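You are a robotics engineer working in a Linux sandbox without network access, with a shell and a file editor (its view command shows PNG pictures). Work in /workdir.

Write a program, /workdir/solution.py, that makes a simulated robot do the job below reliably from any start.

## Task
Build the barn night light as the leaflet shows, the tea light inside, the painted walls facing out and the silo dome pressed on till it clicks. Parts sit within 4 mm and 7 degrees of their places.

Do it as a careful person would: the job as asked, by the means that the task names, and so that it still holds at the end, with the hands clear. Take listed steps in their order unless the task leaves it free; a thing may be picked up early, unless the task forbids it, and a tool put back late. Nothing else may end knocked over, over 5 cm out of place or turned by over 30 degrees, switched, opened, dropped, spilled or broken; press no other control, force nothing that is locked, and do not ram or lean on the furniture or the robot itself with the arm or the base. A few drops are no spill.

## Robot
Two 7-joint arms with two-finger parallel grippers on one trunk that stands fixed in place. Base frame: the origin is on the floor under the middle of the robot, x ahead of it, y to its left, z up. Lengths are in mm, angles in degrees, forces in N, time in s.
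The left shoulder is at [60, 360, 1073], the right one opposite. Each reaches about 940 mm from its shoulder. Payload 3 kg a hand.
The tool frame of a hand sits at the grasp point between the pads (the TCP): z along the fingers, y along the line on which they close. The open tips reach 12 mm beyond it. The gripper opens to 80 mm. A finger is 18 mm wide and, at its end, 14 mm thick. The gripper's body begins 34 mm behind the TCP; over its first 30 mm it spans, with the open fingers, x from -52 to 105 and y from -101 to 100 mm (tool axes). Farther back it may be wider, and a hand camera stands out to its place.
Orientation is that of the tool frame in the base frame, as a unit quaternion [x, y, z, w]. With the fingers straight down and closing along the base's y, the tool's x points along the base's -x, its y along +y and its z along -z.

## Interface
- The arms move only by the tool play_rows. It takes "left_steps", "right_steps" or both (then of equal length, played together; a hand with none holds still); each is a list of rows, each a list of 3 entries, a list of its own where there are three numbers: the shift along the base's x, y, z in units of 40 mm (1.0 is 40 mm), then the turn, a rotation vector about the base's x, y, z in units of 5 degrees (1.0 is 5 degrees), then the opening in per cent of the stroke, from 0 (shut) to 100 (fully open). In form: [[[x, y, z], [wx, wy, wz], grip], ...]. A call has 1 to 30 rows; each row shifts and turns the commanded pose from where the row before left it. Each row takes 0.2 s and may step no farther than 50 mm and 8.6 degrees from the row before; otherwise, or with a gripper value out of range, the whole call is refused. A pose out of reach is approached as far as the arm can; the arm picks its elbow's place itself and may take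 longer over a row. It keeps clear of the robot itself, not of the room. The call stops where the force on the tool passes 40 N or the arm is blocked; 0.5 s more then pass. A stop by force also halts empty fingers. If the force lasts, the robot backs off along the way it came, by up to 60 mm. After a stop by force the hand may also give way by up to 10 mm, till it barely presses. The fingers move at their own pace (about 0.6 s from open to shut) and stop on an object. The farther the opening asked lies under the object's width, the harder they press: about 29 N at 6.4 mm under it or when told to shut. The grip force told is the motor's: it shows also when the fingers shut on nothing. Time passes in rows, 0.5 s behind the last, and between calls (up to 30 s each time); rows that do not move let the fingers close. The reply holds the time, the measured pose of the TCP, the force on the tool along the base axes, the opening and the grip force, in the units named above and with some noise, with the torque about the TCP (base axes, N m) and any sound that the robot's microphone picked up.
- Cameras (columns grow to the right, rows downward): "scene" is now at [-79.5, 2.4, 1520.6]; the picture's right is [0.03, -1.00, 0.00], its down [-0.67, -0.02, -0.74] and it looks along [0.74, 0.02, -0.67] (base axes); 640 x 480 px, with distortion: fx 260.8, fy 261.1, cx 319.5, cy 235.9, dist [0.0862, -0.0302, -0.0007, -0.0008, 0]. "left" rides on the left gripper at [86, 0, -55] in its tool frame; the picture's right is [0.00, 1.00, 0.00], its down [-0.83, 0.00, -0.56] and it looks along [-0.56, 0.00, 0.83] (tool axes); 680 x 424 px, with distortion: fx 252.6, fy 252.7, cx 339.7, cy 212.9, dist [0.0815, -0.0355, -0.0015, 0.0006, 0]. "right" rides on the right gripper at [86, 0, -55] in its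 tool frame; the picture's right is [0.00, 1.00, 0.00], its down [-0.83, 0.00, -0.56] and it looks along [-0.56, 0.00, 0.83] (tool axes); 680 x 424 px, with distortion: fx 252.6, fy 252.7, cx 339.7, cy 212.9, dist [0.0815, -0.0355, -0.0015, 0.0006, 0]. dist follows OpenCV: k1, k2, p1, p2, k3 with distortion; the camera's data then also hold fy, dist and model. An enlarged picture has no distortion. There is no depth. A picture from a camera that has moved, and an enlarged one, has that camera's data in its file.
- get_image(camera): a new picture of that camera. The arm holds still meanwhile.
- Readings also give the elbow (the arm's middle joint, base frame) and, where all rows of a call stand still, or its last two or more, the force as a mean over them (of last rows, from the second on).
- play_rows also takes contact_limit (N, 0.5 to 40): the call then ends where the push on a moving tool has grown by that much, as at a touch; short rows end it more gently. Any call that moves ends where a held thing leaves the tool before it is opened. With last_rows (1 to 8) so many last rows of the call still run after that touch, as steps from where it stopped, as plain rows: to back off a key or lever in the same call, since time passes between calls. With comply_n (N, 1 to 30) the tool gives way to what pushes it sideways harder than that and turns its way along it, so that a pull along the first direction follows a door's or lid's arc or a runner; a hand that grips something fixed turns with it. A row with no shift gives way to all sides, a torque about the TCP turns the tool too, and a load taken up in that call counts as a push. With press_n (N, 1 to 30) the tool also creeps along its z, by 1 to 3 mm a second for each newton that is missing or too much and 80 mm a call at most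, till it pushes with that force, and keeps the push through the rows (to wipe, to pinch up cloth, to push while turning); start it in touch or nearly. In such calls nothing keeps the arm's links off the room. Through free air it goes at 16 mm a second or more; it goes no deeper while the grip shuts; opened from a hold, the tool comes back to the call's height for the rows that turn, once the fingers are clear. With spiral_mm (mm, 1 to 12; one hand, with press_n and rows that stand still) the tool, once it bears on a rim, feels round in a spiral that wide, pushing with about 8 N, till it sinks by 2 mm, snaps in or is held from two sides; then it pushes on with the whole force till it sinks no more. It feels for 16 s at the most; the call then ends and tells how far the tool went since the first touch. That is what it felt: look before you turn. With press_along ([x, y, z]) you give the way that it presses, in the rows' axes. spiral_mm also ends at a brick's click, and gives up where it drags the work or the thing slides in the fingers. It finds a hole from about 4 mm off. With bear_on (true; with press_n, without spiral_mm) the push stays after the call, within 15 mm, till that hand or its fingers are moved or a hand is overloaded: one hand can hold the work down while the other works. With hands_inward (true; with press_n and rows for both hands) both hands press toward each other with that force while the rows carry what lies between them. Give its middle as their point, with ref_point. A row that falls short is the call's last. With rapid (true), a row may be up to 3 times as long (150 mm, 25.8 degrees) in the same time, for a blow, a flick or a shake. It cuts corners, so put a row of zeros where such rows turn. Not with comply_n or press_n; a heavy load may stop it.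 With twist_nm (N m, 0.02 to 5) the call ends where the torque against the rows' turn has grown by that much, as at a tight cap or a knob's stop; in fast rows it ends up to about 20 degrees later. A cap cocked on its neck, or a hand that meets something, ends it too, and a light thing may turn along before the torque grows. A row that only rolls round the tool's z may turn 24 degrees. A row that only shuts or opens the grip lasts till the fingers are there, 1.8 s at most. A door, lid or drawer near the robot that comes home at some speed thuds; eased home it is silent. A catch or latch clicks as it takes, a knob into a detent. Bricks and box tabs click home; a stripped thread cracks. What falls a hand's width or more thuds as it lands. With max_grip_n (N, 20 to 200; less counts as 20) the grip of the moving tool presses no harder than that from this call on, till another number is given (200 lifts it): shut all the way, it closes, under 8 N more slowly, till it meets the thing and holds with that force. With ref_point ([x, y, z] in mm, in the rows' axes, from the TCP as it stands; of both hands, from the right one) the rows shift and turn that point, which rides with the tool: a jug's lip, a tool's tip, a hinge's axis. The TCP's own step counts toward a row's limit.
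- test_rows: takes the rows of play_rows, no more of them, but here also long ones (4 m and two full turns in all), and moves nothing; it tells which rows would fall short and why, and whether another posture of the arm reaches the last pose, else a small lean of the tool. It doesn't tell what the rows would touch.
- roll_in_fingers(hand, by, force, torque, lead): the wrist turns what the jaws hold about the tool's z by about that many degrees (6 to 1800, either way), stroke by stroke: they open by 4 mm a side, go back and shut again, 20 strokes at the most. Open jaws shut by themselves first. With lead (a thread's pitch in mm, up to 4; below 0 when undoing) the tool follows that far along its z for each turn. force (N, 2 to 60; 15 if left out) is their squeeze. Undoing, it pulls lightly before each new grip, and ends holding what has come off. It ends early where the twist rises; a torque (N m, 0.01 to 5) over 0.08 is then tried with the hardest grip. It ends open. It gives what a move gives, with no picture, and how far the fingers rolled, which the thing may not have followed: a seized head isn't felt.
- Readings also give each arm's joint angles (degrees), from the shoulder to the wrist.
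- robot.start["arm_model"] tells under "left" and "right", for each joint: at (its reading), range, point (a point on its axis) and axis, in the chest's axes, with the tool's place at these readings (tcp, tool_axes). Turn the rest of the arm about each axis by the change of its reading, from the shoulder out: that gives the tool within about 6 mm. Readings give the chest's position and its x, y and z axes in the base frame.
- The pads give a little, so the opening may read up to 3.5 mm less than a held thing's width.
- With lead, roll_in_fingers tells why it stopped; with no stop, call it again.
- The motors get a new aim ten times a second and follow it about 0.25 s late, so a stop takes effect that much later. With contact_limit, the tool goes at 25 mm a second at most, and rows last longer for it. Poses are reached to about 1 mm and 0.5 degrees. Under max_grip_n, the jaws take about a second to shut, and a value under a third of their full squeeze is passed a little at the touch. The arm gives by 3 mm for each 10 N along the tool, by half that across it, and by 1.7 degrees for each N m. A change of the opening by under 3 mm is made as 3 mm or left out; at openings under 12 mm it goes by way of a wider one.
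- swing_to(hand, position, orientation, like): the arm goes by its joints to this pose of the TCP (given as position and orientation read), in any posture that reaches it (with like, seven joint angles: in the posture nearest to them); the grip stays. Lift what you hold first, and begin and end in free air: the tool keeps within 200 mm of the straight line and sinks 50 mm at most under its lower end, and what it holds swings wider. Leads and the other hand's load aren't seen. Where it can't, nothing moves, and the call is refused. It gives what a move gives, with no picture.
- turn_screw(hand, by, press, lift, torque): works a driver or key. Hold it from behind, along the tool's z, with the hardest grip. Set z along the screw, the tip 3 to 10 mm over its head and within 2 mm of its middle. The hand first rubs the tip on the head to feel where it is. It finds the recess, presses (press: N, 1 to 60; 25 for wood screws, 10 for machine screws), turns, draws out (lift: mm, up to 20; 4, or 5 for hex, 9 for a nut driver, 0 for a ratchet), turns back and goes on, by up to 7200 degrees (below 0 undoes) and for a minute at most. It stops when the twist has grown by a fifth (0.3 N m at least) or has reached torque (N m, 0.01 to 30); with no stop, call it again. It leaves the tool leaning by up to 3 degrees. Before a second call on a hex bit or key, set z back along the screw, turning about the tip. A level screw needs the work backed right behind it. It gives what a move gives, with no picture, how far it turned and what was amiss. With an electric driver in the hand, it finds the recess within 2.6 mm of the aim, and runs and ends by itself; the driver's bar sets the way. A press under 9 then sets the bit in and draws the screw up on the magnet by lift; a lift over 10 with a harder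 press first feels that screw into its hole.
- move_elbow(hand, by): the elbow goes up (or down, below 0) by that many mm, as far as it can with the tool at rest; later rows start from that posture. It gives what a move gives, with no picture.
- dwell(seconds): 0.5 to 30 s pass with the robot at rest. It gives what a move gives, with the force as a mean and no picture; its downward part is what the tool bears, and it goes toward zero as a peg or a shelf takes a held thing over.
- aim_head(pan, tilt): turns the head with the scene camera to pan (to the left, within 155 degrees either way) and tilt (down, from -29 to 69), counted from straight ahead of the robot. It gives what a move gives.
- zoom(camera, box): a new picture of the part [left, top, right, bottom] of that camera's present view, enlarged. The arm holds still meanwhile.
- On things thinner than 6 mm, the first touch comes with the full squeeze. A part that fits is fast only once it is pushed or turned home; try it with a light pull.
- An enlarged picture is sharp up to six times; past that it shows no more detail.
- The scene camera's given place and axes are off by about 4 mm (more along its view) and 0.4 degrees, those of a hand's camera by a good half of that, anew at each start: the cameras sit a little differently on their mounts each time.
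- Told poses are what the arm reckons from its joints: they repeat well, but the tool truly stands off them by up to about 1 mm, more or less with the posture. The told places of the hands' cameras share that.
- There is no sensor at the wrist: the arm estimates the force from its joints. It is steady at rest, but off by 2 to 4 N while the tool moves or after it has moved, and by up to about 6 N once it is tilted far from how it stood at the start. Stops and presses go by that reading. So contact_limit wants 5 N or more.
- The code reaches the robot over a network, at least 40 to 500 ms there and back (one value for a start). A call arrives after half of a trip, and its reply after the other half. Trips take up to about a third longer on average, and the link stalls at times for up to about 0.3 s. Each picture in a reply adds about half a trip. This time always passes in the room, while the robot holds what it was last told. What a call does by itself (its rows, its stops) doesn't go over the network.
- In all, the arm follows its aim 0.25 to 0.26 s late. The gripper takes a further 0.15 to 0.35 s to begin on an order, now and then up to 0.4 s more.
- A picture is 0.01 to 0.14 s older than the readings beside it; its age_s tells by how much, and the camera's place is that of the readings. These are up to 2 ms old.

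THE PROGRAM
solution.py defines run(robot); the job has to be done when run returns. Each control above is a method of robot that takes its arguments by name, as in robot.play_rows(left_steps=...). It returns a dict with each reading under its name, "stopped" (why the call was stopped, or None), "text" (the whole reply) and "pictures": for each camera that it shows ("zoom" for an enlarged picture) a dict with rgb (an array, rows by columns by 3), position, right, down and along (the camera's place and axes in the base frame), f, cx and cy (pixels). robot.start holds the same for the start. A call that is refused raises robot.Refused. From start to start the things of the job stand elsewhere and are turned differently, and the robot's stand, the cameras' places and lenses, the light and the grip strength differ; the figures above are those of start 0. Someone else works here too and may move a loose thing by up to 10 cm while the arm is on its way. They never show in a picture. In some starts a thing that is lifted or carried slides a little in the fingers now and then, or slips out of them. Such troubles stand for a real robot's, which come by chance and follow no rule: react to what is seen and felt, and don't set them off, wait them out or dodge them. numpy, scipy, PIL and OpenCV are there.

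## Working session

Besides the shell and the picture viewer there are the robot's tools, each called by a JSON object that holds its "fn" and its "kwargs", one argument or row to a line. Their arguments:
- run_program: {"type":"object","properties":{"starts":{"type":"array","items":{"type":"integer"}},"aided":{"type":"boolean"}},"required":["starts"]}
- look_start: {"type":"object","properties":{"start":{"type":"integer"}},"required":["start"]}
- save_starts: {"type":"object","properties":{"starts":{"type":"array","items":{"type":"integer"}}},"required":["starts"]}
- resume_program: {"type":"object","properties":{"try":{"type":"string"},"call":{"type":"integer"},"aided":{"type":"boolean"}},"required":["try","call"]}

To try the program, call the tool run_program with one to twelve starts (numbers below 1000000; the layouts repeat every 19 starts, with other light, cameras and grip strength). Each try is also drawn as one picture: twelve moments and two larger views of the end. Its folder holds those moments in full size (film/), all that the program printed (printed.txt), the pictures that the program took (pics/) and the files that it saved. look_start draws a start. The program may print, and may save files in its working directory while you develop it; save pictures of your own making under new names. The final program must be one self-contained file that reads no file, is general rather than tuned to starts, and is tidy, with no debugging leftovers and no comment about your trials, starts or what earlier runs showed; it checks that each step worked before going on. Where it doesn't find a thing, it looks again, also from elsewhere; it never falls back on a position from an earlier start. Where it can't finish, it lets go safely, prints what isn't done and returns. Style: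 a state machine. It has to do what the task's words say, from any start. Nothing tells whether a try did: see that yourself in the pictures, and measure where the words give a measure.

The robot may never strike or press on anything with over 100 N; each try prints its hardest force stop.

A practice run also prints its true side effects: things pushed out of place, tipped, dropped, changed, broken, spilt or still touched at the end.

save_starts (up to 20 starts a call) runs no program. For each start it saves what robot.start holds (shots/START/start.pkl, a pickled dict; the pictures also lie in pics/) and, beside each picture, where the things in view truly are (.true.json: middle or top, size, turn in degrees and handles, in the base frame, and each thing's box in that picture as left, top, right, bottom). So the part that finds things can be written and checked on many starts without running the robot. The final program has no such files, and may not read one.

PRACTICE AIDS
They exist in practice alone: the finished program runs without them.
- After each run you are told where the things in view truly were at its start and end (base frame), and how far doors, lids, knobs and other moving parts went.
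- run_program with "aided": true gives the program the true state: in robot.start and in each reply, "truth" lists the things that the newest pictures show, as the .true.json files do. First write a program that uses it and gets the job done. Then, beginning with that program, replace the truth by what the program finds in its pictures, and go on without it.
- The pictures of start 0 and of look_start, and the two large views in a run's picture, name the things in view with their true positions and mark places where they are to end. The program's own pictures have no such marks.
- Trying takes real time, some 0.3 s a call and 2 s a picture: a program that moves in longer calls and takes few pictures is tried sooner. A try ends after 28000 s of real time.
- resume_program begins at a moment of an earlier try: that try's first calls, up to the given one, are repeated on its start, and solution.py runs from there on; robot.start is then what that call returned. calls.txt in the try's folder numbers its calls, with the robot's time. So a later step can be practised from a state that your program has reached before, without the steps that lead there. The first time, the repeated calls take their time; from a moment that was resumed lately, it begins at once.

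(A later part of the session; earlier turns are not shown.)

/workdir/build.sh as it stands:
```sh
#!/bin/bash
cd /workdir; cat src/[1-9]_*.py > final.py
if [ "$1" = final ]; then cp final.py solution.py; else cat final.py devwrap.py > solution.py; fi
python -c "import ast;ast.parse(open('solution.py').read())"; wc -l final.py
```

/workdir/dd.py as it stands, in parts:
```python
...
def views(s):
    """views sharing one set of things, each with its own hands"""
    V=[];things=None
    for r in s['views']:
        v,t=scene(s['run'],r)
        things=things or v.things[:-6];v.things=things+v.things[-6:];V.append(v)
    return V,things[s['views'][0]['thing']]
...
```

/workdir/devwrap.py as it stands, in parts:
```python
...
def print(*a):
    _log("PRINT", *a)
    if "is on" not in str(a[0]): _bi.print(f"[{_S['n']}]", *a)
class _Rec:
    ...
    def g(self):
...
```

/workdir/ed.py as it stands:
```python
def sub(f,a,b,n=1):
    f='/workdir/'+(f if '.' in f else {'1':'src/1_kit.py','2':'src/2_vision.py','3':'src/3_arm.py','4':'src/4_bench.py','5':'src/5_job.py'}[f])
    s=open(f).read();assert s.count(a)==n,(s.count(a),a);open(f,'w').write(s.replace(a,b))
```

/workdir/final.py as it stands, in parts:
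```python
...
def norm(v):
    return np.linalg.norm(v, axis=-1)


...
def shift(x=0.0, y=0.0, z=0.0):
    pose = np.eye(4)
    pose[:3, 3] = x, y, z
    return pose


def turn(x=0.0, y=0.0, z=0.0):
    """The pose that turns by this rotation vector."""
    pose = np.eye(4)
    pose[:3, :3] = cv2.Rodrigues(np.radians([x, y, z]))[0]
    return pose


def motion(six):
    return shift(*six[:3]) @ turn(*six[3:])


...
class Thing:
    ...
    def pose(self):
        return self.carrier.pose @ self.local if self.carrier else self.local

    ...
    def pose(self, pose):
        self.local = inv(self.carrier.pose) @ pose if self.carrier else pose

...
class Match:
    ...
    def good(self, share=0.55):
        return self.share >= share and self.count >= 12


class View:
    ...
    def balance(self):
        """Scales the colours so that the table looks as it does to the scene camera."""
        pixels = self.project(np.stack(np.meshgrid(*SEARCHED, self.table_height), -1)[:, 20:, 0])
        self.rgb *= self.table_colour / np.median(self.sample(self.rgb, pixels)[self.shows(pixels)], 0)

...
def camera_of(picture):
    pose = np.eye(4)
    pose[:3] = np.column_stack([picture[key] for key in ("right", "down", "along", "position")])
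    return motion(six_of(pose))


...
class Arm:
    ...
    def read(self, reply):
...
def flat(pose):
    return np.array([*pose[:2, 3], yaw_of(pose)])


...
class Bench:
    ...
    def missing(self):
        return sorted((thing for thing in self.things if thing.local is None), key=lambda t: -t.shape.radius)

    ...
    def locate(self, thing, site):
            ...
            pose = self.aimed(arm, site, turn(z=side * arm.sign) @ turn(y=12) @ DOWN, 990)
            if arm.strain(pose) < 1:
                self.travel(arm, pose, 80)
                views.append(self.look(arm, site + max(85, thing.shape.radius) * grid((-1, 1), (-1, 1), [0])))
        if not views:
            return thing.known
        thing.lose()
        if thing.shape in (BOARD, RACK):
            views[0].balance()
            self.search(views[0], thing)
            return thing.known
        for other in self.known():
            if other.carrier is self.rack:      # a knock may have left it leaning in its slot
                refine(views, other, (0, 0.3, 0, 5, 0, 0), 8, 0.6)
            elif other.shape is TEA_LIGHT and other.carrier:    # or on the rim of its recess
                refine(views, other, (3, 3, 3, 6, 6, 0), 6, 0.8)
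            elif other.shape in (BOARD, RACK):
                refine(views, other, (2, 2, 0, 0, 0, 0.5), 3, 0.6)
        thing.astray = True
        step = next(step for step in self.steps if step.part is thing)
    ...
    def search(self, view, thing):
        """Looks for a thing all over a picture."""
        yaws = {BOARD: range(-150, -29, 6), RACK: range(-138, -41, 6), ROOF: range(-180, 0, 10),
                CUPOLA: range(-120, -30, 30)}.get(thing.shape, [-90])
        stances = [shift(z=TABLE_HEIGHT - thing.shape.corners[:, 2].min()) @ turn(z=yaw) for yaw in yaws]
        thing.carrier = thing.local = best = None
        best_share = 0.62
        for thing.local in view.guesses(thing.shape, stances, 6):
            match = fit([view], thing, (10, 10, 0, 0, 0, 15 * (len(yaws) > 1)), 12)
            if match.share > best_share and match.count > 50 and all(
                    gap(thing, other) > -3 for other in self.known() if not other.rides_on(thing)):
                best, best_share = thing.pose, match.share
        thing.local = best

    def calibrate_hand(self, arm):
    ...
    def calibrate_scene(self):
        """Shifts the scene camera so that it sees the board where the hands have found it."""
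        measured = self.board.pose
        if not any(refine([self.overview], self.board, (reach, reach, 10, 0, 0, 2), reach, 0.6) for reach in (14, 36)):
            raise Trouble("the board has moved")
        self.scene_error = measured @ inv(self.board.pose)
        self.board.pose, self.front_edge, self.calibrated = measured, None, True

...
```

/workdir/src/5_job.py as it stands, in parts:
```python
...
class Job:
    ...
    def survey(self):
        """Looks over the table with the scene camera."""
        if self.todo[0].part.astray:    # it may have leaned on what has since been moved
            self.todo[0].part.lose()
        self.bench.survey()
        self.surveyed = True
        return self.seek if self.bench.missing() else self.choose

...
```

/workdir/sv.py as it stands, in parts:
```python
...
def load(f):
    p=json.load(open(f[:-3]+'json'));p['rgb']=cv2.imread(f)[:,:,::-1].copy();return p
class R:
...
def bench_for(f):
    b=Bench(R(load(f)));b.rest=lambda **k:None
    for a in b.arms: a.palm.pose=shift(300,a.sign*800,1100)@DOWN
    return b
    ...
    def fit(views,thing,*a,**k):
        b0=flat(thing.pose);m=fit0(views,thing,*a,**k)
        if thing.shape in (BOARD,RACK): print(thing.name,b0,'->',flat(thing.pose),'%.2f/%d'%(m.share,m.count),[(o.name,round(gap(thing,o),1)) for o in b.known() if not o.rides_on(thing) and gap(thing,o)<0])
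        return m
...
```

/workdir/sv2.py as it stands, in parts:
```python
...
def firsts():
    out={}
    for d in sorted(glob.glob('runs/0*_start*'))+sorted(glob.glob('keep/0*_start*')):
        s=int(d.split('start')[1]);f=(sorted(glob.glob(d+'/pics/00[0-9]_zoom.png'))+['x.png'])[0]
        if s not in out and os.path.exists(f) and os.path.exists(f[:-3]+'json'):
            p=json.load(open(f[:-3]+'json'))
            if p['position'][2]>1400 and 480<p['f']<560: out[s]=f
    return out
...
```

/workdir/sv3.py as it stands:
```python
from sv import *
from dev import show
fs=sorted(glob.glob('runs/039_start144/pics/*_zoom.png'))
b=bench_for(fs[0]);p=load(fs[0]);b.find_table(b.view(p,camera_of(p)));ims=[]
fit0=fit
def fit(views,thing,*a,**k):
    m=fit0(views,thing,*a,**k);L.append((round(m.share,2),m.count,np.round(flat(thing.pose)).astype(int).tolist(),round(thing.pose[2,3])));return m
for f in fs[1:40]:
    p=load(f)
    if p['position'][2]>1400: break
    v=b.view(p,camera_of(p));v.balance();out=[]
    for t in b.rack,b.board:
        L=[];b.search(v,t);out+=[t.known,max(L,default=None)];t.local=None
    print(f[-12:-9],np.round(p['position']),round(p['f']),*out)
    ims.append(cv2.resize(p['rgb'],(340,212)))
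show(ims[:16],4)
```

```bash
cd /workdir && export OMP_NUM_THREADS=1 && python - <<'E'
s=open('sv3.py').read()
s=s.replace("for f in fs[1:40]:","import sv;sv.fit=fit\nfor f in fs[1:40]:").replace("ims.append(","if p['position'][1]>200: ims.append(")
open('sv3.py','w').write(s)
E
timeout 570 python sv3.py | cut -c1-170
```

```text
008 [ 620.  -96. 1060.] 239 False (0.12, 567, [833, 27, -78], 758) True (0.73, 728, [783, 52, -78], 762)
010 [ 638.  109. 1061.] 239 False (0.07, 584, [787, 121, -78], 758) True (0.73, 703, [782, 51, -78], 762)
014 [ 796.   80. 1060.] 239 False (0.08, 416, [734, 78, -78], 758) True (0.83, 615, [782, 52, -78], 762)
020 [ 685.  -34. 1061.] 239 False (0.06, 540, [828, 56, -78], 758) True (0.75, 651, [784, 52, -78], 762)
023 [ 703.  166. 1061.] 239 False (0.1, 530, [803, 110, -78], 758) True (0.8, 617, [782, 51, -78], 762)
025 [ 856.  140. 1060.] 239 False (0.16, 412, [734, 78, -78], 758) True (0.8, 735, [782, 52, -78], 762)
029 [ 619.  -95. 1061.] 239 False (0.11, 574, [826, 59, -78], 758) True (0.73, 728, [783, 52, -78], 762)
032 [ 637.  109. 1061.] 239 False (0.08, 583, [790, 107, -78], 758) True (0.73, 708, [783, 51, -78], 762)
034 [ 796.   80. 1060.] 239 False (0.07, 462, [741, 94, -80], 758) True (0.85, 606, [782, 52, -78], 762)
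038 [ 623.  291. 1061.] 239 False (0.6, 522, [704, 390, -101], 758) False (0.33, 917, [777, 83, -78], 762)
041 [ 641.  495. 1061.] 239 True (0.69, 515, [703, 389, -101], 758) False (0.27, 1059, [793, 0, -78], 762)
043 [ 800.  467. 1060.] 239 False (0.46, 448, [702, 389, -101], 758) True (0.67, 679, [781, 55, -78], 762)
049 [ 540.   -4. 1063.] 239 False (0.1, 595, [814, 117, -78], 758) True (0.91, 726, [784, 53, -78], 762)
053 [ 558. -209. 1062.] 239 False (0.18, 508, [815, 100, -78], 758) True (0.8, 747, [780, 53, -78], 762)
057 [ 716. -181. 1062.] 239 False (0.1, 562, [739, 8, -77], 758) True (0.82, 698, [780, 51, -78], 762)
062 [ 539.    4. 1061.] 239 False (0.6, 496, [703, 388, -101], 758) True (0.81, 720, [783, 52, -78], 762)
066 [ 558.  209. 1060.] 239 False (0.06, 586, [732, 259, -67], 758) True (0.74, 754, [782, 52, -78], 762)
070 [ 716.  180. 1061.] 239 False (0.08, 450, [723, 75, -78], 758) True (0.9, 610, [782, 52, -78], 762)
075 [ 700.  -11. 1062.] 239 False (0.04, 578, [783, 31, -124], 758) True (0.96, 560, [784, 53, -77], 762)
078 [ 723. -213. 1062.] 239 False (0.1, 553, [831, 31, -77], 758) True (0.74, 683, [781, 55, -78], 762)
081 [ 873. -188. 1062.] 239 False (0.13, 488, [761, 13, -77], 758) True (0.78, 678, [781, 52, -78], 762)
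087 [ 700.   12. 1060.] 239 False (0.1, 581, [833, 26, -78], 758) True (0.84, 725, [784, 52, -78], 762)
090 [ 724.  213. 1061.] 239 False (0.09, 502, [807, 116, -78], 758) True (0.8, 630, [783, 52, -78], 762)
093 [ 872.  188. 1061.] 239 False (0.06, 422, [724, 78, -80], 758) True (0.63, 650, [783, 52, -78], 762)
098 [ 624.  291. 1061.] 239 False (0.58, 518, [704, 390, -101], 758) False (0.33, 919, [776, 83, -78], 762)
100 [ 642.  496. 1060.] 239 True (0.66, 510, [703, 389, -101], 758) False (0.27, 1059, [792, 5, -78], 762)
102 [ 800.  468. 1061.] 239 False (0.47, 440, [702, 389, -101], 758) True (0.65, 679, [781, 55, -78], 762)
108 [ 540. -203. 1062.] 239 False (0.07, 401, [449, -779, -59], 758) False (0.08, 611, [767, -35, -104], 762)
110 [ 557. -410. 1062.] 239 False (0.23, 512, [831, 31, -78], 758) False (0.61, 602, [781, 53, -78], 762)
112 [ 716. -381. 1062.] 239 False (0.11, 532, [778, 48, -73], 758) True (0.96, 752, [781, 51, -78], 762)
118 [ 539.  205. 1061.] 239 False (0.62, 552, [704, 389, -101], 758) True (0.91, 615, [783, 53, -78], 762)
121 [ 558.  409. 1060.] 239 True (0.71, 570, [703, 388, -101], 758) True (0.73, 686, [781, 53, -78], 762)
123 [ 716.  381. 1060.] 239 False (0.13, 476, [737, 74, -74], 758) True (0.9, 660, [781, 53, -78], 762)
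128 [ 623.  294. 1061.] 239 False (0.6, 501, [704, 390, -101], 758) False (0.33, 916, [776, 82, -78], 762)
130 [ 642.  497. 1061.] 239 True (0.68, 521, [702, 389, -101], 758) False (0.26, 1045, [793, 0, -78], 762)
132 [ 800.  469. 1060.] 239 False (0.47, 441, [702, 389, -101], 758) True (0.67, 676, [781, 55, -78], 762)
138 [ 719. -203. 1062.] 239 False (0.04, 428, [503, -437, -42], 758) False (0.07, 947, [838, -25, -125], 762)
140 [ 736. -409. 1062.] 239 False (0.1, 427, [773, 49, -127], 758) False (0.53, 711, [780, 53, -78], 762)
142 [ 897. -380. 1062.] 239 False (0.17, 281, [403, -542, -77], 758) False (0.56, 654, [781, 52, -78], 762)
```

View /workdir/m.png

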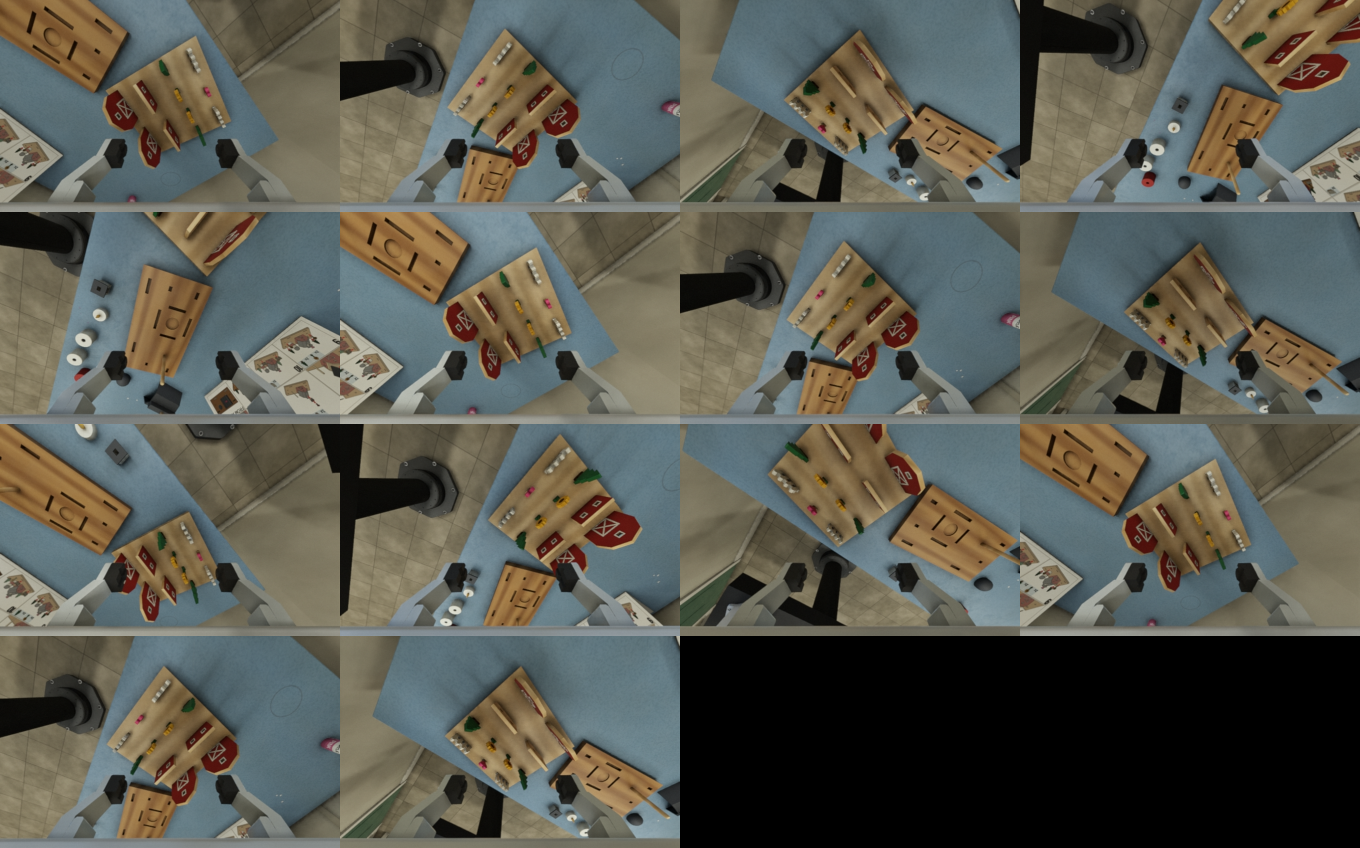

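```bash
cd /workdir && export OMP_NUM_THREADS=1 && python - <<'E'
from ed import sub
sub('4',"""            match = fit([view], thing, (10, 10, 0, 0, 0, 15 * (len(yaws) > 1)), 12)
            if match.share > best_share""","""            match = fit([view], thing, (10, 10, 0, 0, 0, 15 * (len(yaws) > 1)), 12)
            if thing.shape.radius > 60 and match.good(0.2):     # an error in the camera's height shows on large things
                standing = thing.pose
                match = fit([view], thing, (12, 12, 12, 0.5, 0.5, 1), 5)
                thing.pose = standing
            if match.share > best_share""")
sub('4',"""            views[0].balance()
            self.search(views[0], thing)
            return thing.known
""","""            while views and not thing.known:
                views[0].balance()
                self.search(views.pop(0), thing)
            return thing.known
""")
E
./build.sh final; cat > sv4.py <<'E'
# survey + scene calibration under exaggerated camera errors; the reference is the plain survey
from sv import *
import sv,sv2
from multiprocessing import Pool
def places(b): return {t.name:(flat(t.pose) if t.known else None) for t in b.things if t.carrier is None}
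def one(a):
    s,f,seed=a;g=np.random.default_rng(seed+1000*s)
    b=bench_for(f);b.survey();ref=places(b);true=b.board.pose
    if any(v is None for v in ref.values()): return s,'PLAIN MISS',ref
    if s==144: true=shift(783,52,762)@turn(z=-77.7)
    b.board.pose=true;b.calibrate_scene();b.survey();ref=places(b)
    b=bench_for(f);C=camera_of(b.robot.p);e=g.normal(size=6)*np.array([3,3,6,.3,.3,.3])*(0 if s==144 and not seed else 1 if s==144 else 3)
    C=C@motion(e)
    for k,key in enumerate(("right","down","along","position")): b.robot.p[key]=C[:3,k]
    b.survey();m1=[t.name for t in b.missing()];d1=norm(b.board.pose[:2,3]-true[:2,3]) if b.board.known else -1
    b.board.pose=true
    try: b.calibrate_scene()
    except Trouble: return s,np.round(e,1),'CAL FAIL',m1,d1
    b.survey();P=places(b);m2=[t.name for t in b.missing()]
    err={k:min(norm(v[:2]-w[:2]) for n,w in ref.items() if n[-10:]==k[-10:]) for k,v in P.items() if v is not None};k=max(err,key=err.get)
    return s,np.round(e,1),m1,m2,round(d1),k,round(err[k],1)
if __name__=='__main__':
    F=sv2.firsts();S=[144,144,6,66,120,53]+list(F)[::3]
    with Pool(2) as P:
        for r in P.imap(one,[(s,F[s],i) for i,s in enumerate(S)]): print(*r,flush=True)
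E
timeout 570 python sv4.py
```

```text
2157 final.py
144 [-0.  0. -0.  0.  0. -0.] [] [] 16 rack 0.0
144 [ 8.  -0.7 -2.2  0.3  0.5  0.3] [] [] 25 lower white ring 1.2
6 [-3.7  6.   9.4  1.2 -0.2 -1.1] [] [] 29 upper white ring 4.8
66 [ 14.1 -10.2 -36.2  -0.2   1.7   0. ] CAL FAIL [] 51.68119067591835
120 [-6.  11.5  2.7  1.  -0.   0.8] [] [] 16 dome 4.1
53 [-14.7  -9.1 -11.6  -0.2   0.4   1.8] [] [] 9 roof 5.1
20 [ 2.4 -5.4  2.6 -0.1 -0.  -0.6] [] [] 6 roof 1.9
7 [22.6  4.6 31.7 -1.2  0.3  0.8] CAL FAIL ['board', 'dome', 'red ring'] -1
9 [-5.7  5.3  4.2 -0.1  0.8  0.4] [] [] 15 rack 1.1
5 [15.3  8.8 32.5  0.2  0.2  0.8] [] [] 23 dome 3.0
25 [ -0.6 -22.7  13.1  -0.3   0.8  -0.1] [] [] 30 roof 2.4
32 [-5.9 -5.6 16.8  0.3  0.7 -0.6] [] [] 20 roof 3.3
18 [ 5.6 -0.8 -4.5  0.6 -1.6 -0. ] [] [] 33 tea light 4.1
35 [ -8.5   7.2 -15.2  -1.1  -1.3  -0.3] [] [] 57 red ring 3.9
49 [-12.1  11.2 -12.5   2.   -0.1  -1.4] [] [] 44 roof 11.3
54 [ 13.6 -14.1  -1.5  -0.9  -0.9  -0.6] [] [] 8 red ring 2.6
57 [13.4 19.2 -6.3 -0.3 -1.4 -0.6] [] [] 41 roof 2.9
60 [10.2  4.6 20.7 -1.9  0.4  0.9] CAL FAIL ['board'] -1
67 [-11.6   5.9  -5.   -0.4  -0.6  -0.3] [] [] 43 rack 2.0
73 [ -6.8 -12.2 -21.6   0.2   1.1  -0.1] [] [] 30 cupola 2.8
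83 [-13.3   0.6  -8.2   0.6  -1.8   0.1] CAL FAIL [] 52.7429449968437
86 [ 8.4 14.8 13.9 -0.4 -0.2  0.4] [] [] 36 rack 5.5
90 [-6.4 -9.6 10.2  0.6 -0.1 -0. ] [] [] 35 red ring 2.0
93 [-3.1  4.5 30.  -0.1  0.7 -0.6] [] [] 12 lower white ring 3.5
102 [-15.2  -7.6  -2.3  -1.1  -0.1  -0.1] [] [] 21 red ring 3.7
108 [  6.5   0.2 -22.9  -0.7   0.6   0.2] [] [] 27 dome 1.9
114 [-7.5  7.3 13.1  0.2 -0.9 -0.3] [] [] 27 dome 1.8
120 [ 2.7  2.5 -9.5  0.8 -0.6 -0.3] [] [] 24 red ring 3.2
126 [-15.5  -9.5   6.9   0.8   1.1   0.3] [] [] 39 tea light 2.6
130 [ 5.4 -1.9 -5.8  0.  -0.5 -0.4] [] [] 6 cupola 0.1
136 [  3.4   8.3 -11.5   1.5  -0.7   1.2] [] [] 32 dome 5.9
140 [ 5.4 -8.6 26.9  0.8  1.4 -0.5] [] [] 51 roof 4.6
```

```bash
cd /workdir && cat > fl.py <<'E'
# size of the correction at the first look of a pick / calibration, from dev logs
import glob,re,numpy as np,collections
D=collections.defaultdict(list)
for d in sorted(glob.glob('keep/0*_start*')):
    if int(d[5:8])<24: continue
    st=None
    for l in open(d+'/log.txt'):
        m=re.match(r'\[(\d+) \d+\] == (\w+)',l)
        if m: st=m[2];first=True;continue
        m=re.match(r'\[(\d+) \d+\] +fit#(\d+) (.*?) (\d\.\d+)/(\d+)/\S+ \[(.*?)\]',l)
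        if m and st in('pick','drag','calibrate') and first:
            first=False;v=np.array(m[6].split(),float);D[st=='calibrate',m[3].split()[-1]].append((np.hypot(*v[:2]),float(m[4]),d[5:],m[2]))
for k,v in D.items():
    g=[x for x in v if x[1]>0.55];a=np.array([x[0] for x in g]);s=np.array([x[1] for x in v])
    if len(v)>15: print(k,len(v),'corr mean %.1f 95%% %.1f max %.1f'%(a.mean(),np.percentile(a,95),a.max()),'share low',np.sort(s)[:12])
E
python fl.py
```

```text
(True, 'board') 95 corr mean 8.0 95% 15.4 max 17.9 share low [0.25 0.25 0.72 0.92 0.92 0.92 0.92 0.92 0.93 0.93 0.93 0.93]
(False, 'light') 104 corr mean 1.3 95% 2.5 max 3.1 share low [0.   0.   0.   0.   0.   0.75 0.77 0.78 0.8  0.81 0.82 0.82]
(False, 'rack') 1168 corr mean 0.9 95% 2.4 max 4.9 share low [0.6  0.63 0.66 0.67 0.67 0.67 0.68 0.68 0.68 0.68 0.69 0.69]
(False, 'cupola') 225 corr mean 1.4 95% 2.9 max 5.3 share low [0.   0.   0.   0.   0.   0.   0.09 0.17 0.55 0.6  0.62 0.63]
(False, 'ring') 341 corr mean 1.3 95% 2.6 max 3.8 share low [0.   0.   0.   0.   0.05 0.64 0.68 0.7  0.72 0.75 0.76 0.76]
(False, 'board') 123 corr mean 0.8 95% 1.6 max 2.3 share low [0.72 0.76 0.76 0.77 0.78 0.78 0.78 0.79 0.79 0.79 0.79 0.79]
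(False, 'roof') 111 corr mean 1.2 95% 2.5 max 4.1 share low [0.04 0.05 0.05 0.07 0.37 0.37 0.39 0.4  0.4  0.44 0.49 0.58]
(False, 'dome') 96 corr mean 1.4 95% 2.7 max 3.6 share low [0.   0.8  0.88 0.93 0.95 0.98 0.98 0.99 1.   1.   1.   1.  ]
(False, 'sunflower') 37 corr mean 0.9 95% 1.6 max 2.1 share low [0.73 0.76 0.76 0.76 0.77 0.78 0.78 0.78 0.79 0.79 0.79 0.79]
(False, 'pine') 35 corr mean 0.7 95% 1.5 max 1.7 share low [0.81 0.82 0.85 0.88 0.91 0.91 0.92 0.92 0.93 0.93 0.93 0.94]
(False, 'gable') 18 corr mean 0.6 95% 1.3 max 1.5 share low [0.78 0.79 0.83 0.84 0.84 0.86 0.86 0.87 0.89 0.89 0.9  0.91]
(False, 'fence') 20 corr mean 1.0 95% 1.9 max 2.0 share low [0.83 0.88 0.89 0.91 0.91 0.92 0.93 0.94 0.95 0.96 0.96 0.96]
(False, 'wall') 29 corr mean 1.0 95% 2.3 max 2.5 share low [0.4  0.55 0.71 0.72 0.73 0.76 0.76 0.78 0.8  0.82 0.82 0.84]
```

```bash
cd /workdir && grep -n "CUPOLA" src/*.py | head -30; grep -n "CUPOLA = " -B3 -A12 src/1_kit.py; sed -n 225,345p src/3_arm.py; cat ends.py
```

```text
src/1_kit.py:241:CUPOLA = Shape(
src/2_vision.py:323:    elif shape in (CUPOLA, ROOF):
src/2_vision.py:336:    flips += [turn(z=90), turn(z=-90)] * (shape is CUPOLA)
src/3_arm.py:202:    CUPOLA: grasps(34, (21.5,), (0, 90, 180, -90)),
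src/3_arm.py:238:    CUPOLA: pinches(WIDTH + THICKNESS, (0, 9), (0, 26)) + pinches(HEIGHT, (0, 14)),
src/3_arm.py:316:    roof, cupola = Thing("roof", ROOF), Thing("cupola", CUPOLA)
src/4_bench.py:285:        if thing.shape is CUPOLA and norm(view.eye - thing.middle()) < 300:     # only its louvres tell its front
src/4_bench.py:301:                CUPOLA: range(-120, -30, 30)}.get(thing.shape, [-90])
src/4_bench.py:651:            return room.min() < min(room[0] - 3, 25) or (thing.shape is CUPOLA and room[-1] < min(room[0], 60))
238-    box(11, 54, (50, 65), SLATE), peg(5, 65, 65 + TAB),
239-    *[plate([(side * x, z) for x, z in pitch], SLATE, (-54, 54)) for side in (-1, 1) for pitch in
240-      ([(52.5, 0), (57.7, 0), (35.5, 39.6), (32.5, 36)], [(32.5, 36), (35.5, 39.6), (0, 55), (0, 50)])])
241:CUPOLA = Shape(
242-    box(17, 17, (24, 28), SLATE), box(14, 14, (0, 24), WHITE), box(5.2, 4.2, (-0.03, 28.03), BLACK),
243-    *[box(8, 14.1, (z - 1, z + 1), SLATE) for z in (8, 12, 16)])
244-TEA_LIGHT = Shape(lathe([(17.9, 0), (17.9, 17)], WHITE),
245-                  lathe([(2.7, 17), (4.5, 23), (0.8, 35)], YELLOW, count=16))
246-WHITE_RING, RED_RING = (Shape(lathe([(22, 0), (23, 1), (23, 29), (22, 30)], colour),
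247-                              lathe([(5.5, -0.03), (5.5, 30.03)], np.multiply(colour, 0.4), count=16))
248-                        for colour in (WHITE, RED))
249-DOME = Shape(lathe([(24.5, 0)] + [(24.5 * np.cos(a), 11 + 17.1 * np.sin(a))
250-                                for a in np.radians([0, 15, 30, 45, 60, 75, 88])], SLATE),
251-             lathe([(5.2, -0.03), (5.2, 10)], np.multiply(SLATE, 0.3), count=16))
252-RINGS = (WHITE_RING, RED_RING)
253-ROUND = (TEA_LIGHT, *RINGS, DOME)
WIDTH, THICKNESS, HEIGHT = [turn(z=90)], [turn()], [turn(x=90)]
ASLANT, DIAMETER = [turn(y=by) @ turn(z=90) for by in (-45, 45)], [turn(z=by) for by in range(0, 180, 15)]
PINCHES = {     # ways to take up a part that has fallen, and to hold it between two handovers
    GABLE: pinches(WIDTH, (0, -10.5)) + pinches(THICKNESS, (0, 80), (35, 13), (35, 48), (0, 5)),
    WALL: (pinches(WIDTH, (0, -10.5)) + pinches(HEIGHT, (0, 22.5), (14, 22.5), (35, 27))
           + pinches(THICKNESS, (0, 45), (30, 10), (31, 46), (0, 2))),
    HEART: (pinches(WIDTH, (0, 23), (0, 0)) + pinches(HEIGHT, (0, 10)) + pinches(ASLANT, (0, 19))
            + pinches(THICKNESS, (0, 22), (0, -3))),
    SUNFLOWER: (pinches(WIDTH, (0, 42), (0, 0)) + pinches(HEIGHT, (0, 24)) + pinches(ASLANT, (0, 42))
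                + pinches(THICKNESS, (0, 44), (0, -1))),
    PINE: pinches(WIDTH, (0, 1), (0, 14), (0, 34), (0, 53)) + pinches(THICKNESS, (0, 62), (6, 22), (0, -1)),
    FENCE: (pinches(WIDTH, (0, 3), (0, 23), (0, -10.5)) + pinches(HEIGHT, (7.5, 14))
            + pinches(THICKNESS, (0, 28), (21, 24), (19, 3), (0, -1))),
    CUPOLA: pinches(WIDTH + THICKNESS, (0, 9), (0, 26)) + pinches(HEIGHT, (0, 14)),
    ROOF: pinches(WIDTH, (0, 61)),
    **{shape: pinches(DIAMETER, (0, height)) for shape, height in zip(ROUND, (8, 10, 10, 5))},
}


def pinch(shape, pose):
    """The grasp that shutting the fingers at this pose gives. It costs the more, the less the pads get hold of."""
    eyes = apply(pose, [(0, -1e4, 0), (0, 1e4, 0)])
    depths = np.array([shape.cast(eye, unit(apply(pose, PAD) - eye))[0] for eye in eyes])
    nearest = depths.min(1)
    area = (depths < nearest[:, None] + 2.5).all(0).sum()
    if area < 10:
        return Grasp(pose, 0, np.inf)
    return Grasp(pose @ shift(y=(nearest[0] - nearest[1]) / 2), 2e4 - nearest.sum(), 100 / area, 8)


@dataclass(eq=False)
class Step:
    """A part and where it goes."""
    part: Thing
    base: Thing             # None for the table
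    seat: np.ndarray        # on the base
    entries: tuple = (TAB,)     # heights over the seat at which the part enters something tight
    short: float = 0.0      # the hand has no room to take it lower than this
    tip: float = 0.0        # it is tipped by this much about its x on the way in
    choices: list = None    # of grasps
    clicks: bool = False

    def __post_init__(self):
        self.origin = Thing("origin", self.part.shape, self.part.carrier, self.part.local)
        self.choices = self.choices or GRASPS[self.part.shape]
        self.turns = ANY_TURN if self.part.shape in ROUND else (0,)

    @property
    def haunts(self):
        """The snug places into which the part may drop."""
        places = self.origin, Thing("seat", self.part.shape, self.base, self.seat)
        return [place for place in places if place.known]

    @property
    def undone(self):
        """The step that puts a plate back into the rack."""
        step = Step(self.part, self.origin.carrier, self.origin.local)
        step.origin = self.origin
        return step

    @property
    def goal(self):
        return self.base.pose @ self.seat if self.base else self.seat

    @property
    def release(self):
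        """The part's pose where the hand lets go of it."""
        return self.goal @ shift(z=(self.short - TAB) / 2) @ turn(x=self.tip) @ shift(z=(self.short + TAB) / 2)

    def misfit(self, pose):
        """How far the part is from that pose: aside, above, and in degrees."""
        off = inv(pose) @ self.part.pose
        askew = angle(off[:3, 2], UP) if self.part.shape in ROUND else norm(six_of(off)[3:])
        return norm(off[:2, 3]), off[2, 3], askew

    def sits_in(self, place):
        """Whether the part is in that place but for a press."""
        aside, above, askew = self.misfit(place.pose)
        return aside < 2.5 and abs(above) < 8 and askew < 7


def leaflet(board, rack):
    """The kit's parts in the order in which they go on."""
    def racked(name, shape, x, y):
        return Thing(name, shape, rack, shift(x, y))

    def on_dowel(name, shape, height):
        over = DOWEL[2] - height
        return Step(Thing(name, shape), board, shift(*DOWEL[:2], height), (over,), max(over - 60.5, 0),
                    clicks=shape is DOME)

    roof, cupola = Thing("roof", ROOF), Thing("cupola", CUPOLA)
    between_gables = (62, 58, 54, TAB)
    return [
        Step(Thing("tea light", TEA_LIGHT), board, shift(*BARN, -4.3), (4.3,), short=0.7),
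        Step(racked("front gable", GABLE, 64, 105.5), board, shift(-35, -22)),
        Step(racked("back gable", GABLE, -64, 105.5), board, shift(-35, 66) @ turn(z=180)),
        Step(racked("left wall", WALL, -64, 35), board, shift(-79, 22) @ turn(z=-90), between_gables),
        Step(racked("right wall", WALL, 64, 35), board, shift(9, 22) @ turn(z=90), between_gables,
             short=5.0, tip=-3.0, choices=grasps(8, (55,), leans=(0,))),
        Step(roof, board, shift(*BARN, 48), (10, 6)),
        Step(cupola, roof, shift(z=65)),
        Step(racked("heart", HEART, 0, -100), cupola, shift(z=28)),
        on_dowel("lower white ring", WHITE_RING, 0),
        on_dowel("red ring", RED_RING, 30),
        on_dowel("upper white ring", WHITE_RING, 60),
        on_dowel("dome", DOME, 90),
        Step(racked("left sunflower", SUNFLOWER, -32, -35), board, shift(-125, -12)),
        Step(racked("right sunflower", SUNFLOWER, 32, -35), board, shift(128, -14)),
        Step(racked("right pine", PINE, 100, -35), board, shift(134, 58)),
        Step(racked("left pine", PINE, -100, -35), board, shift(-128, 58)),
        Step(racked("left fence", FENCE, 82, -100), board, shift(-115, -66)),
        Step(racked("right fence", FENCE, -82, -100), board, shift(75, -66)),
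    ]


# last hand pictures of each try of a run -> m.png
import sys,glob,cv2,numpy as np
ims=[]
for d in sorted(glob.glob('runs/%03d_*'%int(sys.argv[1]))):
    fs=sorted(glob.glob(d+'/pics/*_zoom.png'),key=lambda f:int(f.split('/')[-1].split('_')[0]))
    im=cv2.resize(cv2.imread(fs[int(sys.argv[2])]),(510,318));cv2.putText(im,d[-3:],(5,25),0,.8,(0,255,255),2);ims.append(im)
while len(ims)%3: ims.append(ims[0]*0)
cv2.imwrite('m.png',np.vstack([np.hstack(ims[i:i+3]) for i in range(0,len(ims),3)]))
```

{"fn": "save_starts", "kwargs": {
  "starts": [1000,1001,1002,1003,1004,1005,1006,1007,1008,1009,1010,1011,1012,1013,1014,1015,1016,1017,1018,1019]
}}

```text
shots/1000: start.pkl, pics/000_scene.true.json, pics/000_right.true.json, pics/000_left.true.json
shots/1001: start.pkl, pics/000_scene.true.json, pics/000_right.true.json, pics/000_left.true.json
shots/1002: start.pkl, pics/000_scene.true.json, pics/000_right.true.json, pics/000_left.true.json
shots/1003: start.pkl, pics/000_scene.true.json, pics/000_right.true.json, pics/000_left.true.json
shots/1004: start.pkl, pics/000_scene.true.json, pics/000_right.true.json, pics/000_left.true.json
shots/1005: start.pkl, pics/000_scene.true.json, pics/000_right.true.json, pics/000_left.true.json
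shots/1006: start.pkl, pics/000_scene.true.json, pics/000_right.true.json, pics/000_left.true.json
shots/1007: start.pkl, pics/000_scene.true.json, pics/000_right.true.json, pics/000_left.true.json
shots/1008: start.pkl, pics/000_scene.true.json, pics/000_right.true.json, pics/000_left.true.json
shots/1009: start.pkl, pics/000_scene.true.json, pics/000_right.true.json, pics/000_left.true.json
shots/1010: start.pkl, pics/000_scene.true.json, pics/000_right.true.json, pics/000_left.true.json
shots/1011: start.pkl, pics/000_scene.true.json, pics/000_right.true.json, pics/000_left.true.json
shots/1012: start.pkl, pics/000_scene.true.json, pics/000_right.true.json, pics/000_left.true.json
shots/1013: start.pkl, pics/000_scene.true.json, pics/000_right.true.json, pics/000_left.true.json
shots/1014: start.pkl, pics/000_scene.true.json, pics/000_right.true.json, pics/000_left.true.json
shots/1015: start.pkl, pics/000_scene.true.json, pics/000_right.true.json, pics/000_left.true.json
shots/1016: start.pkl, pics/000_scene.true.json, pics/000_right.true.json, pics/000_left.true.json
shots/1017: start.pkl, pics/000_scene.true.json, pics/000_right.true.json, pics/000_left.true.json
shots/1018: start.pkl, pics/000_scene.true.json, pics/000_right.true.json, pics/000_left.true.json
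shots/1019: start.pkl, pics/000_scene.true.json, pics/000_right.true.json, pics/000_left.true.json
```

```bash
cd /workdir; ls shots/1000 shots/1000/pics; du -sh shots/1000; df -h . | tail -1; cat shots/1000/pics/000_scene.json; python -c "
import json;t=json.load(open('shots/1000/pics/000_scene.true.json'));print(type(t));print(t[:2] if isinstance(t,list) else {k:str(v)[:600] for k,v in t.items()})"
```

```text
shots/1000:
pics
start.pkl

shots/1000/pics:
000_left.json
000_left.png
000_left.true.json
000_right.json
000_right.png
000_right.true.json
000_scene.json
000_scene.png
000_scene.true.json
3.8M	shots/1000
/dev/vda        252G   19G   63G  24% /
{"position": [-81.4, 11.9, 1518.5], "right": [0.1427, -0.9898, 0.0], "down": [-0.6803, -0.0981, -0.7263], "along": [0.7189, 0.1036, -0.6874], "f": 284.3, "cx": 319.5, "cy": 235.9, "fy": 284.6, "dist": [0.0862, -0.0302, -0.0007, -0.0008, 0], "model": "radial", "age_s": 0.048}<class 'dict'>
{'time_s': '0.0', 'things': "[{'name': 'barn base board', 'centre': [788.0, 106.0, 801.0], 'size': [320.0, 176.0, 122.0], 'yaw': -79.0, 'tilt': 0, 'foot_top_z': [740.0, 861.0], 'box': [286, 200, 371, 245]}, {'name': 'barn gable', 'centre': [884.0, 525.0, 802.0], 'size': [96.0, 8.0, 107.0], 'yaw': -87.0, 'tilt': 0, 'foot_top_z': [749.0, 856.0], 'box': [222, 184, 247, 204]}, {'name': 'barn gable', 'centre': [891.0, 397.0, 802.0], 'size': [96.0, 8.0, 107.0], 'yaw': -87.0, 'tilt': 0, 'foot_top_z': [749.0, 856.0], 'box': [251, 185, 275, 206]}, {'name': 'barn side wall', 'centre': [814.0, 521.0, 780.0], 'size': [79.0, 8.0, 63.0"}
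```

{"fn": "save_starts", "kwargs": {
  "starts": [1020,1021,1022,1023,1024,1025,1026,1027,1028,1029,1030,1031,1032,1033,1034,1035,1036,1037,1038,1039]
}}

```text
shots/1020: start.pkl, pics/000_scene.true.json, pics/000_right.true.json, pics/000_left.true.json
shots/1021: start.pkl, pics/000_scene.true.json, pics/000_right.true.json, pics/000_left.true.json
shots/1022: start.pkl, pics/000_scene.true.json, pics/000_right.true.json, pics/000_left.true.json
shots/1023: start.pkl, pics/000_scene.true.json, pics/000_right.true.json, pics/000_left.true.json
shots/1024: start.pkl, pics/000_scene.true.json, pics/000_right.true.json, pics/000_left.true.json
shots/1025: start.pkl, pics/000_scene.true.json, pics/000_right.true.json, pics/000_left.true.json
shots/1026: start.pkl, pics/000_scene.true.json, pics/000_right.true.json, pics/000_left.true.json
shots/1027: start.pkl, pics/000_scene.true.json, pics/000_right.true.json, pics/000_left.true.json
shots/1028: start.pkl, pics/000_scene.true.json, pics/000_right.true.json, pics/000_left.true.json
shots/1029: start.pkl, pics/000_scene.true.json, pics/000_right.true.json, pics/000_left.true.json
shots/1030: start.pkl, pics/000_scene.true.json, pics/000_right.true.json, pics/000_left.true.json
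shots/1031: start.pkl, pics/000_scene.true.json, pics/000_right.true.json, pics/000_left.true.json
shots/1032: start.pkl, pics/000_scene.true.json, pics/000_right.true.json, pics/000_left.true.json
shots/1033: start.pkl, pics/000_scene.true.json, pics/000_right.true.json, pics/000_left.true.json
shots/1034: start.pkl, pics/000_scene.true.json, pics/000_right.true.json, pics/000_left.true.json
shots/1035: start.pkl, pics/000_scene.true.json, pics/000_right.true.json, pics/000_left.true.json
shots/1036: start.pkl, pics/000_scene.true.json, pics/000_right.true.json, pics/000_left.true.json
shots/1037: start.pkl, pics/000_scene.true.json, pics/000_right.true.json, pics/000_left.true.json
shots/1038: start.pkl, pics/000_scene.true.json, pics/000_right.true.json, pics/000_left.true.json
shots/1039: start.pkl, pics/000_scene.true.json, pics/000_right.true.json, pics/000_left.true.json
```

{"fn": "save_starts", "kwargs": {
  "starts": [1040,1041,1042,1043,1044,1045,1046,1047,1048,1049,1050,1051,1052,1053,1054,1055,1056,1057,1058,1059]
}}

```text
shots/1040: start.pkl, pics/000_scene.true.json, pics/000_right.true.json, pics/000_left.true.json
shots/1041: start.pkl, pics/000_scene.true.json, pics/000_right.true.json, pics/000_left.true.json
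shots/1042: start.pkl, pics/000_scene.true.json, pics/000_right.true.json, pics/000_left.true.json
shots/1043: start.pkl, pics/000_scene.true.json, pics/000_right.true.json, pics/000_left.true.json
shots/1044: start.pkl, pics/000_scene.true.json, pics/000_right.true.json, pics/000_left.true.json
shots/1045: start.pkl, pics/000_scene.true.json, pics/000_right.true.json, pics/000_left.true.json
shots/1046: start.pkl, pics/000_scene.true.json, pics/000_right.true.json, pics/000_left.true.json
shots/1047: start.pkl, pics/000_scene.true.json, pics/000_right.true.json, pics/000_left.true.json
shots/1048: start.pkl, pics/000_scene.true.json, pics/000_right.true.json, pics/000_left.true.json
shots/1049: start.pkl, pics/000_scene.true.json, pics/000_right.true.json, pics/000_left.true.json
shots/1050: start.pkl, pics/000_scene.true.json, pics/000_right.true.json, pics/000_left.true.json
shots/1051: start.pkl, pics/000_scene.true.json, pics/000_right.true.json, pics/000_left.true.json
shots/1052: start.pkl, pics/000_scene.true.json, pics/000_right.true.json, pics/000_left.true.json
shots/1053: start.pkl, pics/000_scene.true.json, pics/000_right.true.json, pics/000_left.true.json
shots/1054: start.pkl, pics/000_scene.true.json, pics/000_right.true.json, pics/000_left.true.json
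shots/1055: start.pkl, pics/000_scene.true.json, pics/000_right.true.json, pics/000_left.true.json
shots/1056: start.pkl, pics/000_scene.true.json, pics/000_right.true.json, pics/000_left.true.json
shots/1057: start.pkl, pics/000_scene.true.json, pics/000_right.true.json, pics/000_left.true.json
shots/1058: start.pkl, pics/000_scene.true.json, pics/000_right.true.json, pics/000_left.true.json
shots/1059: start.pkl, pics/000_scene.true.json, pics/000_right.true.json, pics/000_left.true.json
```

{"fn": "save_starts", "kwargs": {
  "starts": [1060,1061,1062,1063,1064,1065,1066,1067,1068,1069,1070,1071,1072,1073,1074,1075,1076,1077,1078,1079]
}}

```text
shots/1060: start.pkl, pics/000_scene.true.json, pics/000_right.true.json, pics/000_left.true.json
shots/1061: start.pkl, pics/000_scene.true.json, pics/000_right.true.json, pics/000_left.true.json
shots/1062: start.pkl, pics/000_scene.true.json, pics/000_right.true.json, pics/000_left.true.json
shots/1063: start.pkl, pics/000_scene.true.json, pics/000_right.true.json, pics/000_left.true.json
shots/1064: start.pkl, pics/000_scene.true.json, pics/000_right.true.json, pics/000_left.true.json
shots/1065: start.pkl, pics/000_scene.true.json, pics/000_right.true.json, pics/000_left.true.json
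shots/1066: start.pkl, pics/000_scene.true.json, pics/000_right.true.json, pics/000_left.true.json
shots/1067: start.pkl, pics/000_scene.true.json, pics/000_right.true.json, pics/000_left.true.json
shots/1068: start.pkl, pics/000_scene.true.json, pics/000_right.true.json, pics/000_left.true.json
shots/1069: start.pkl, pics/000_scene.true.json, pics/000_right.true.json, pics/000_left.true.json
shots/1070: start.pkl, pics/000_scene.true.json, pics/000_right.true.json, pics/000_left.true.json
shots/1071: start.pkl, pics/000_scene.true.json, pics/000_right.true.json, pics/000_left.true.json
shots/1072: start.pkl, pics/000_scene.true.json, pics/000_right.true.json, pics/000_left.true.json
shots/1073: start.pkl, pics/000_scene.true.json, pics/000_right.true.json, pics/000_left.true.json
shots/1074: start.pkl, pics/000_scene.true.json, pics/000_right.true.json, pics/000_left.true.json
shots/1075: start.pkl, pics/000_scene.true.json, pics/000_right.true.json, pics/000_left.true.json
shots/1076: start.pkl, pics/000_scene.true.json, pics/000_right.true.json, pics/000_left.true.json
shots/1077: start.pkl, pics/000_scene.true.json, pics/000_right.true.json, pics/000_left.true.json
shots/1078: start.pkl, pics/000_scene.true.json, pics/000_right.true.json, pics/000_left.true.json
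shots/1079: start.pkl, pics/000_scene.true.json, pics/000_right.true.json, pics/000_left.true.json
```

{"fn": "save_starts", "kwargs": {
  "starts": [1080,1081,1082,1083,1084,1085,1086,1087,1088,1089,1090,1091,1092,1093,1094,1095,1096,1097,1098,1099]
}}

```text
shots/1080: start.pkl, pics/000_scene.true.json, pics/000_right.true.json, pics/000_left.true.json
shots/1081: start.pkl, pics/000_scene.true.json, pics/000_right.true.json, pics/000_left.true.json
shots/1082: start.pkl, pics/000_scene.true.json, pics/000_right.true.json, pics/000_left.true.json
shots/1083: start.pkl, pics/000_scene.true.json, pics/000_right.true.json, pics/000_left.true.json
shots/1084: start.pkl, pics/000_scene.true.json, pics/000_right.true.json, pics/000_left.true.json
shots/1085: start.pkl, pics/000_scene.true.json, pics/000_right.true.json, pics/000_left.true.json
shots/1086: start.pkl, pics/000_scene.true.json, pics/000_right.true.json, pics/000_left.true.json
shots/1087: start.pkl, pics/000_scene.true.json, pics/000_right.true.json, pics/000_left.true.json
shots/1088: start.pkl, pics/000_scene.true.json, pics/000_right.true.json, pics/000_left.true.json
shots/1089: start.pkl, pics/000_scene.true.json, pics/000_right.true.json, pics/000_left.true.json
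shots/1090: start.pkl, pics/000_scene.true.json, pics/000_right.true.json, pics/000_left.true.json
shots/1091: start.pkl, pics/000_scene.true.json, pics/000_right.true.json, pics/000_left.true.json
shots/1092: start.pkl, pics/000_scene.true.json, pics/000_right.true.json, pics/000_left.true.json
shots/1093: start.pkl, pics/000_scene.true.json, pics/000_right.true.json, pics/000_left.true.json
shots/1094: start.pkl, pics/000_scene.true.json, pics/000_right.true.json, pics/000_left.true.json
shots/1095: start.pkl, pics/000_scene.true.json, pics/000_right.true.json, pics/000_left.true.json
shots/1096: start.pkl, pics/000_scene.true.json, pics/000_right.true.json, pics/000_left.true.json
shots/1097: start.pkl, pics/000_scene.true.json, pics/000_right.true.json, pics/000_left.true.json
shots/1098: start.pkl, pics/000_scene.true.json, pics/000_right.true.json, pics/000_left.true.json
shots/1099: start.pkl, pics/000_scene.true.json, pics/000_right.true.json, pics/000_left.true.json
```

{"fn": "save_starts", "kwargs": {
  "starts": [1100,1101,1102,1103,1104,1105,1106,1107,1108,1109,1110,1111,1112,1113,1114,1115,1116,1117,1118,1119]
}}

```text
shots/1100: start.pkl, pics/000_scene.true.json, pics/000_right.true.json, pics/000_left.true.json
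shots/1101: start.pkl, pics/000_scene.true.json, pics/000_right.true.json, pics/000_left.true.json
shots/1102: start.pkl, pics/000_scene.true.json, pics/000_right.true.json, pics/000_left.true.json
shots/1103: start.pkl, pics/000_scene.true.json, pics/000_right.true.json, pics/000_left.true.json
shots/1104: start.pkl, pics/000_scene.true.json, pics/000_right.true.json, pics/000_left.true.json
shots/1105: start.pkl, pics/000_scene.true.json, pics/000_right.true.json, pics/000_left.true.json
shots/1106: start.pkl, pics/000_scene.true.json, pics/000_right.true.json, pics/000_left.true.json
shots/1107: start.pkl, pics/000_scene.true.json, pics/000_right.true.json, pics/000_left.true.json
shots/1108: start.pkl, pics/000_scene.true.json, pics/000_right.true.json, pics/000_left.true.json
shots/1109: start.pkl, pics/000_scene.true.json, pics/000_right.true.json, pics/000_left.true.json
shots/1110: start.pkl, pics/000_scene.true.json, pics/000_right.true.json, pics/000_left.true.json
shots/1111: start.pkl, pics/000_scene.true.json, pics/000_right.true.json, pics/000_left.true.json
shots/1112: start.pkl, pics/000_scene.true.json, pics/000_right.true.json, pics/000_left.true.json
shots/1113: start.pkl, pics/000_scene.true.json, pics/000_right.true.json, pics/000_left.true.json
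shots/1114: start.pkl, pics/000_scene.true.json, pics/000_right.true.json, pics/000_left.true.json
shots/1115: start.pkl, pics/000_scene.true.json, pics/000_right.true.json, pics/000_left.true.json
shots/1116: start.pkl, pics/000_scene.true.json, pics/000_right.true.json, pics/000_left.true.json
shots/1117: start.pkl, pics/000_scene.true.json, pics/000_right.true.json, pics/000_left.true.json
shots/1118: start.pkl, pics/000_scene.true.json, pics/000_right.true.json, pics/000_left.true.json
shots/1119: start.pkl, pics/000_scene.true.json, pics/000_right.true.json, pics/000_left.true.json
```

{"fn": "save_starts", "kwargs": {
  "starts": [1120,1121,1122,1123,1124,1125,1126,1127,1128,1129,1130,1131,1132,1133,1134,1135,1136,1137,1138,1139]
}}

```text
shots/1120: start.pkl, pics/000_scene.true.json, pics/000_right.true.json, pics/000_left.true.json
shots/1121: start.pkl, pics/000_scene.true.json, pics/000_right.true.json, pics/000_left.true.json
shots/1122: start.pkl, pics/000_scene.true.json, pics/000_right.true.json, pics/000_left.true.json
shots/1123: start.pkl, pics/000_scene.true.json, pics/000_right.true.json, pics/000_left.true.json
shots/1124: start.pkl, pics/000_scene.true.json, pics/000_right.true.json, pics/000_left.true.json
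shots/1125: start.pkl, pics/000_scene.true.json, pics/000_right.true.json, pics/000_left.true.json
shots/1126: start.pkl, pics/000_scene.true.json, pics/000_right.true.json, pics/000_left.true.json
shots/1127: start.pkl, pics/000_scene.true.json, pics/000_right.true.json, pics/000_left.true.json
shots/1128: start.pkl, pics/000_scene.true.json, pics/000_right.true.json, pics/000_left.true.json
shots/1129: start.pkl, pics/000_scene.true.json, pics/000_right.true.json, pics/000_left.true.json
shots/1130: start.pkl, pics/000_scene.true.json, pics/000_right.true.json, pics/000_left.true.json
shots/1131: start.pkl, pics/000_scene.true.json, pics/000_right.true.json, pics/000_left.true.json
shots/1132: start.pkl, pics/000_scene.true.json, pics/000_right.true.json, pics/000_left.true.json
shots/1133: start.pkl, pics/000_scene.true.json, pics/000_right.true.json, pics/000_left.true.json
shots/1134: start.pkl, pics/000_scene.true.json, pics/000_right.true.json, pics/000_left.true.json
shots/1135: start.pkl, pics/000_scene.true.json, pics/000_right.true.json, pics/000_left.true.json
shots/1136: start.pkl, pics/000_scene.true.json, pics/000_right.true.json, pics/000_left.true.json
shots/1137: start.pkl, pics/000_scene.true.json, pics/000_right.true.json, pics/000_left.true.json
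shots/1138: start.pkl, pics/000_scene.true.json, pics/000_right.true.json, pics/000_left.true.json
shots/1139: start.pkl, pics/000_scene.true.json, pics/000_right.true.json, pics/000_left.true.json
```

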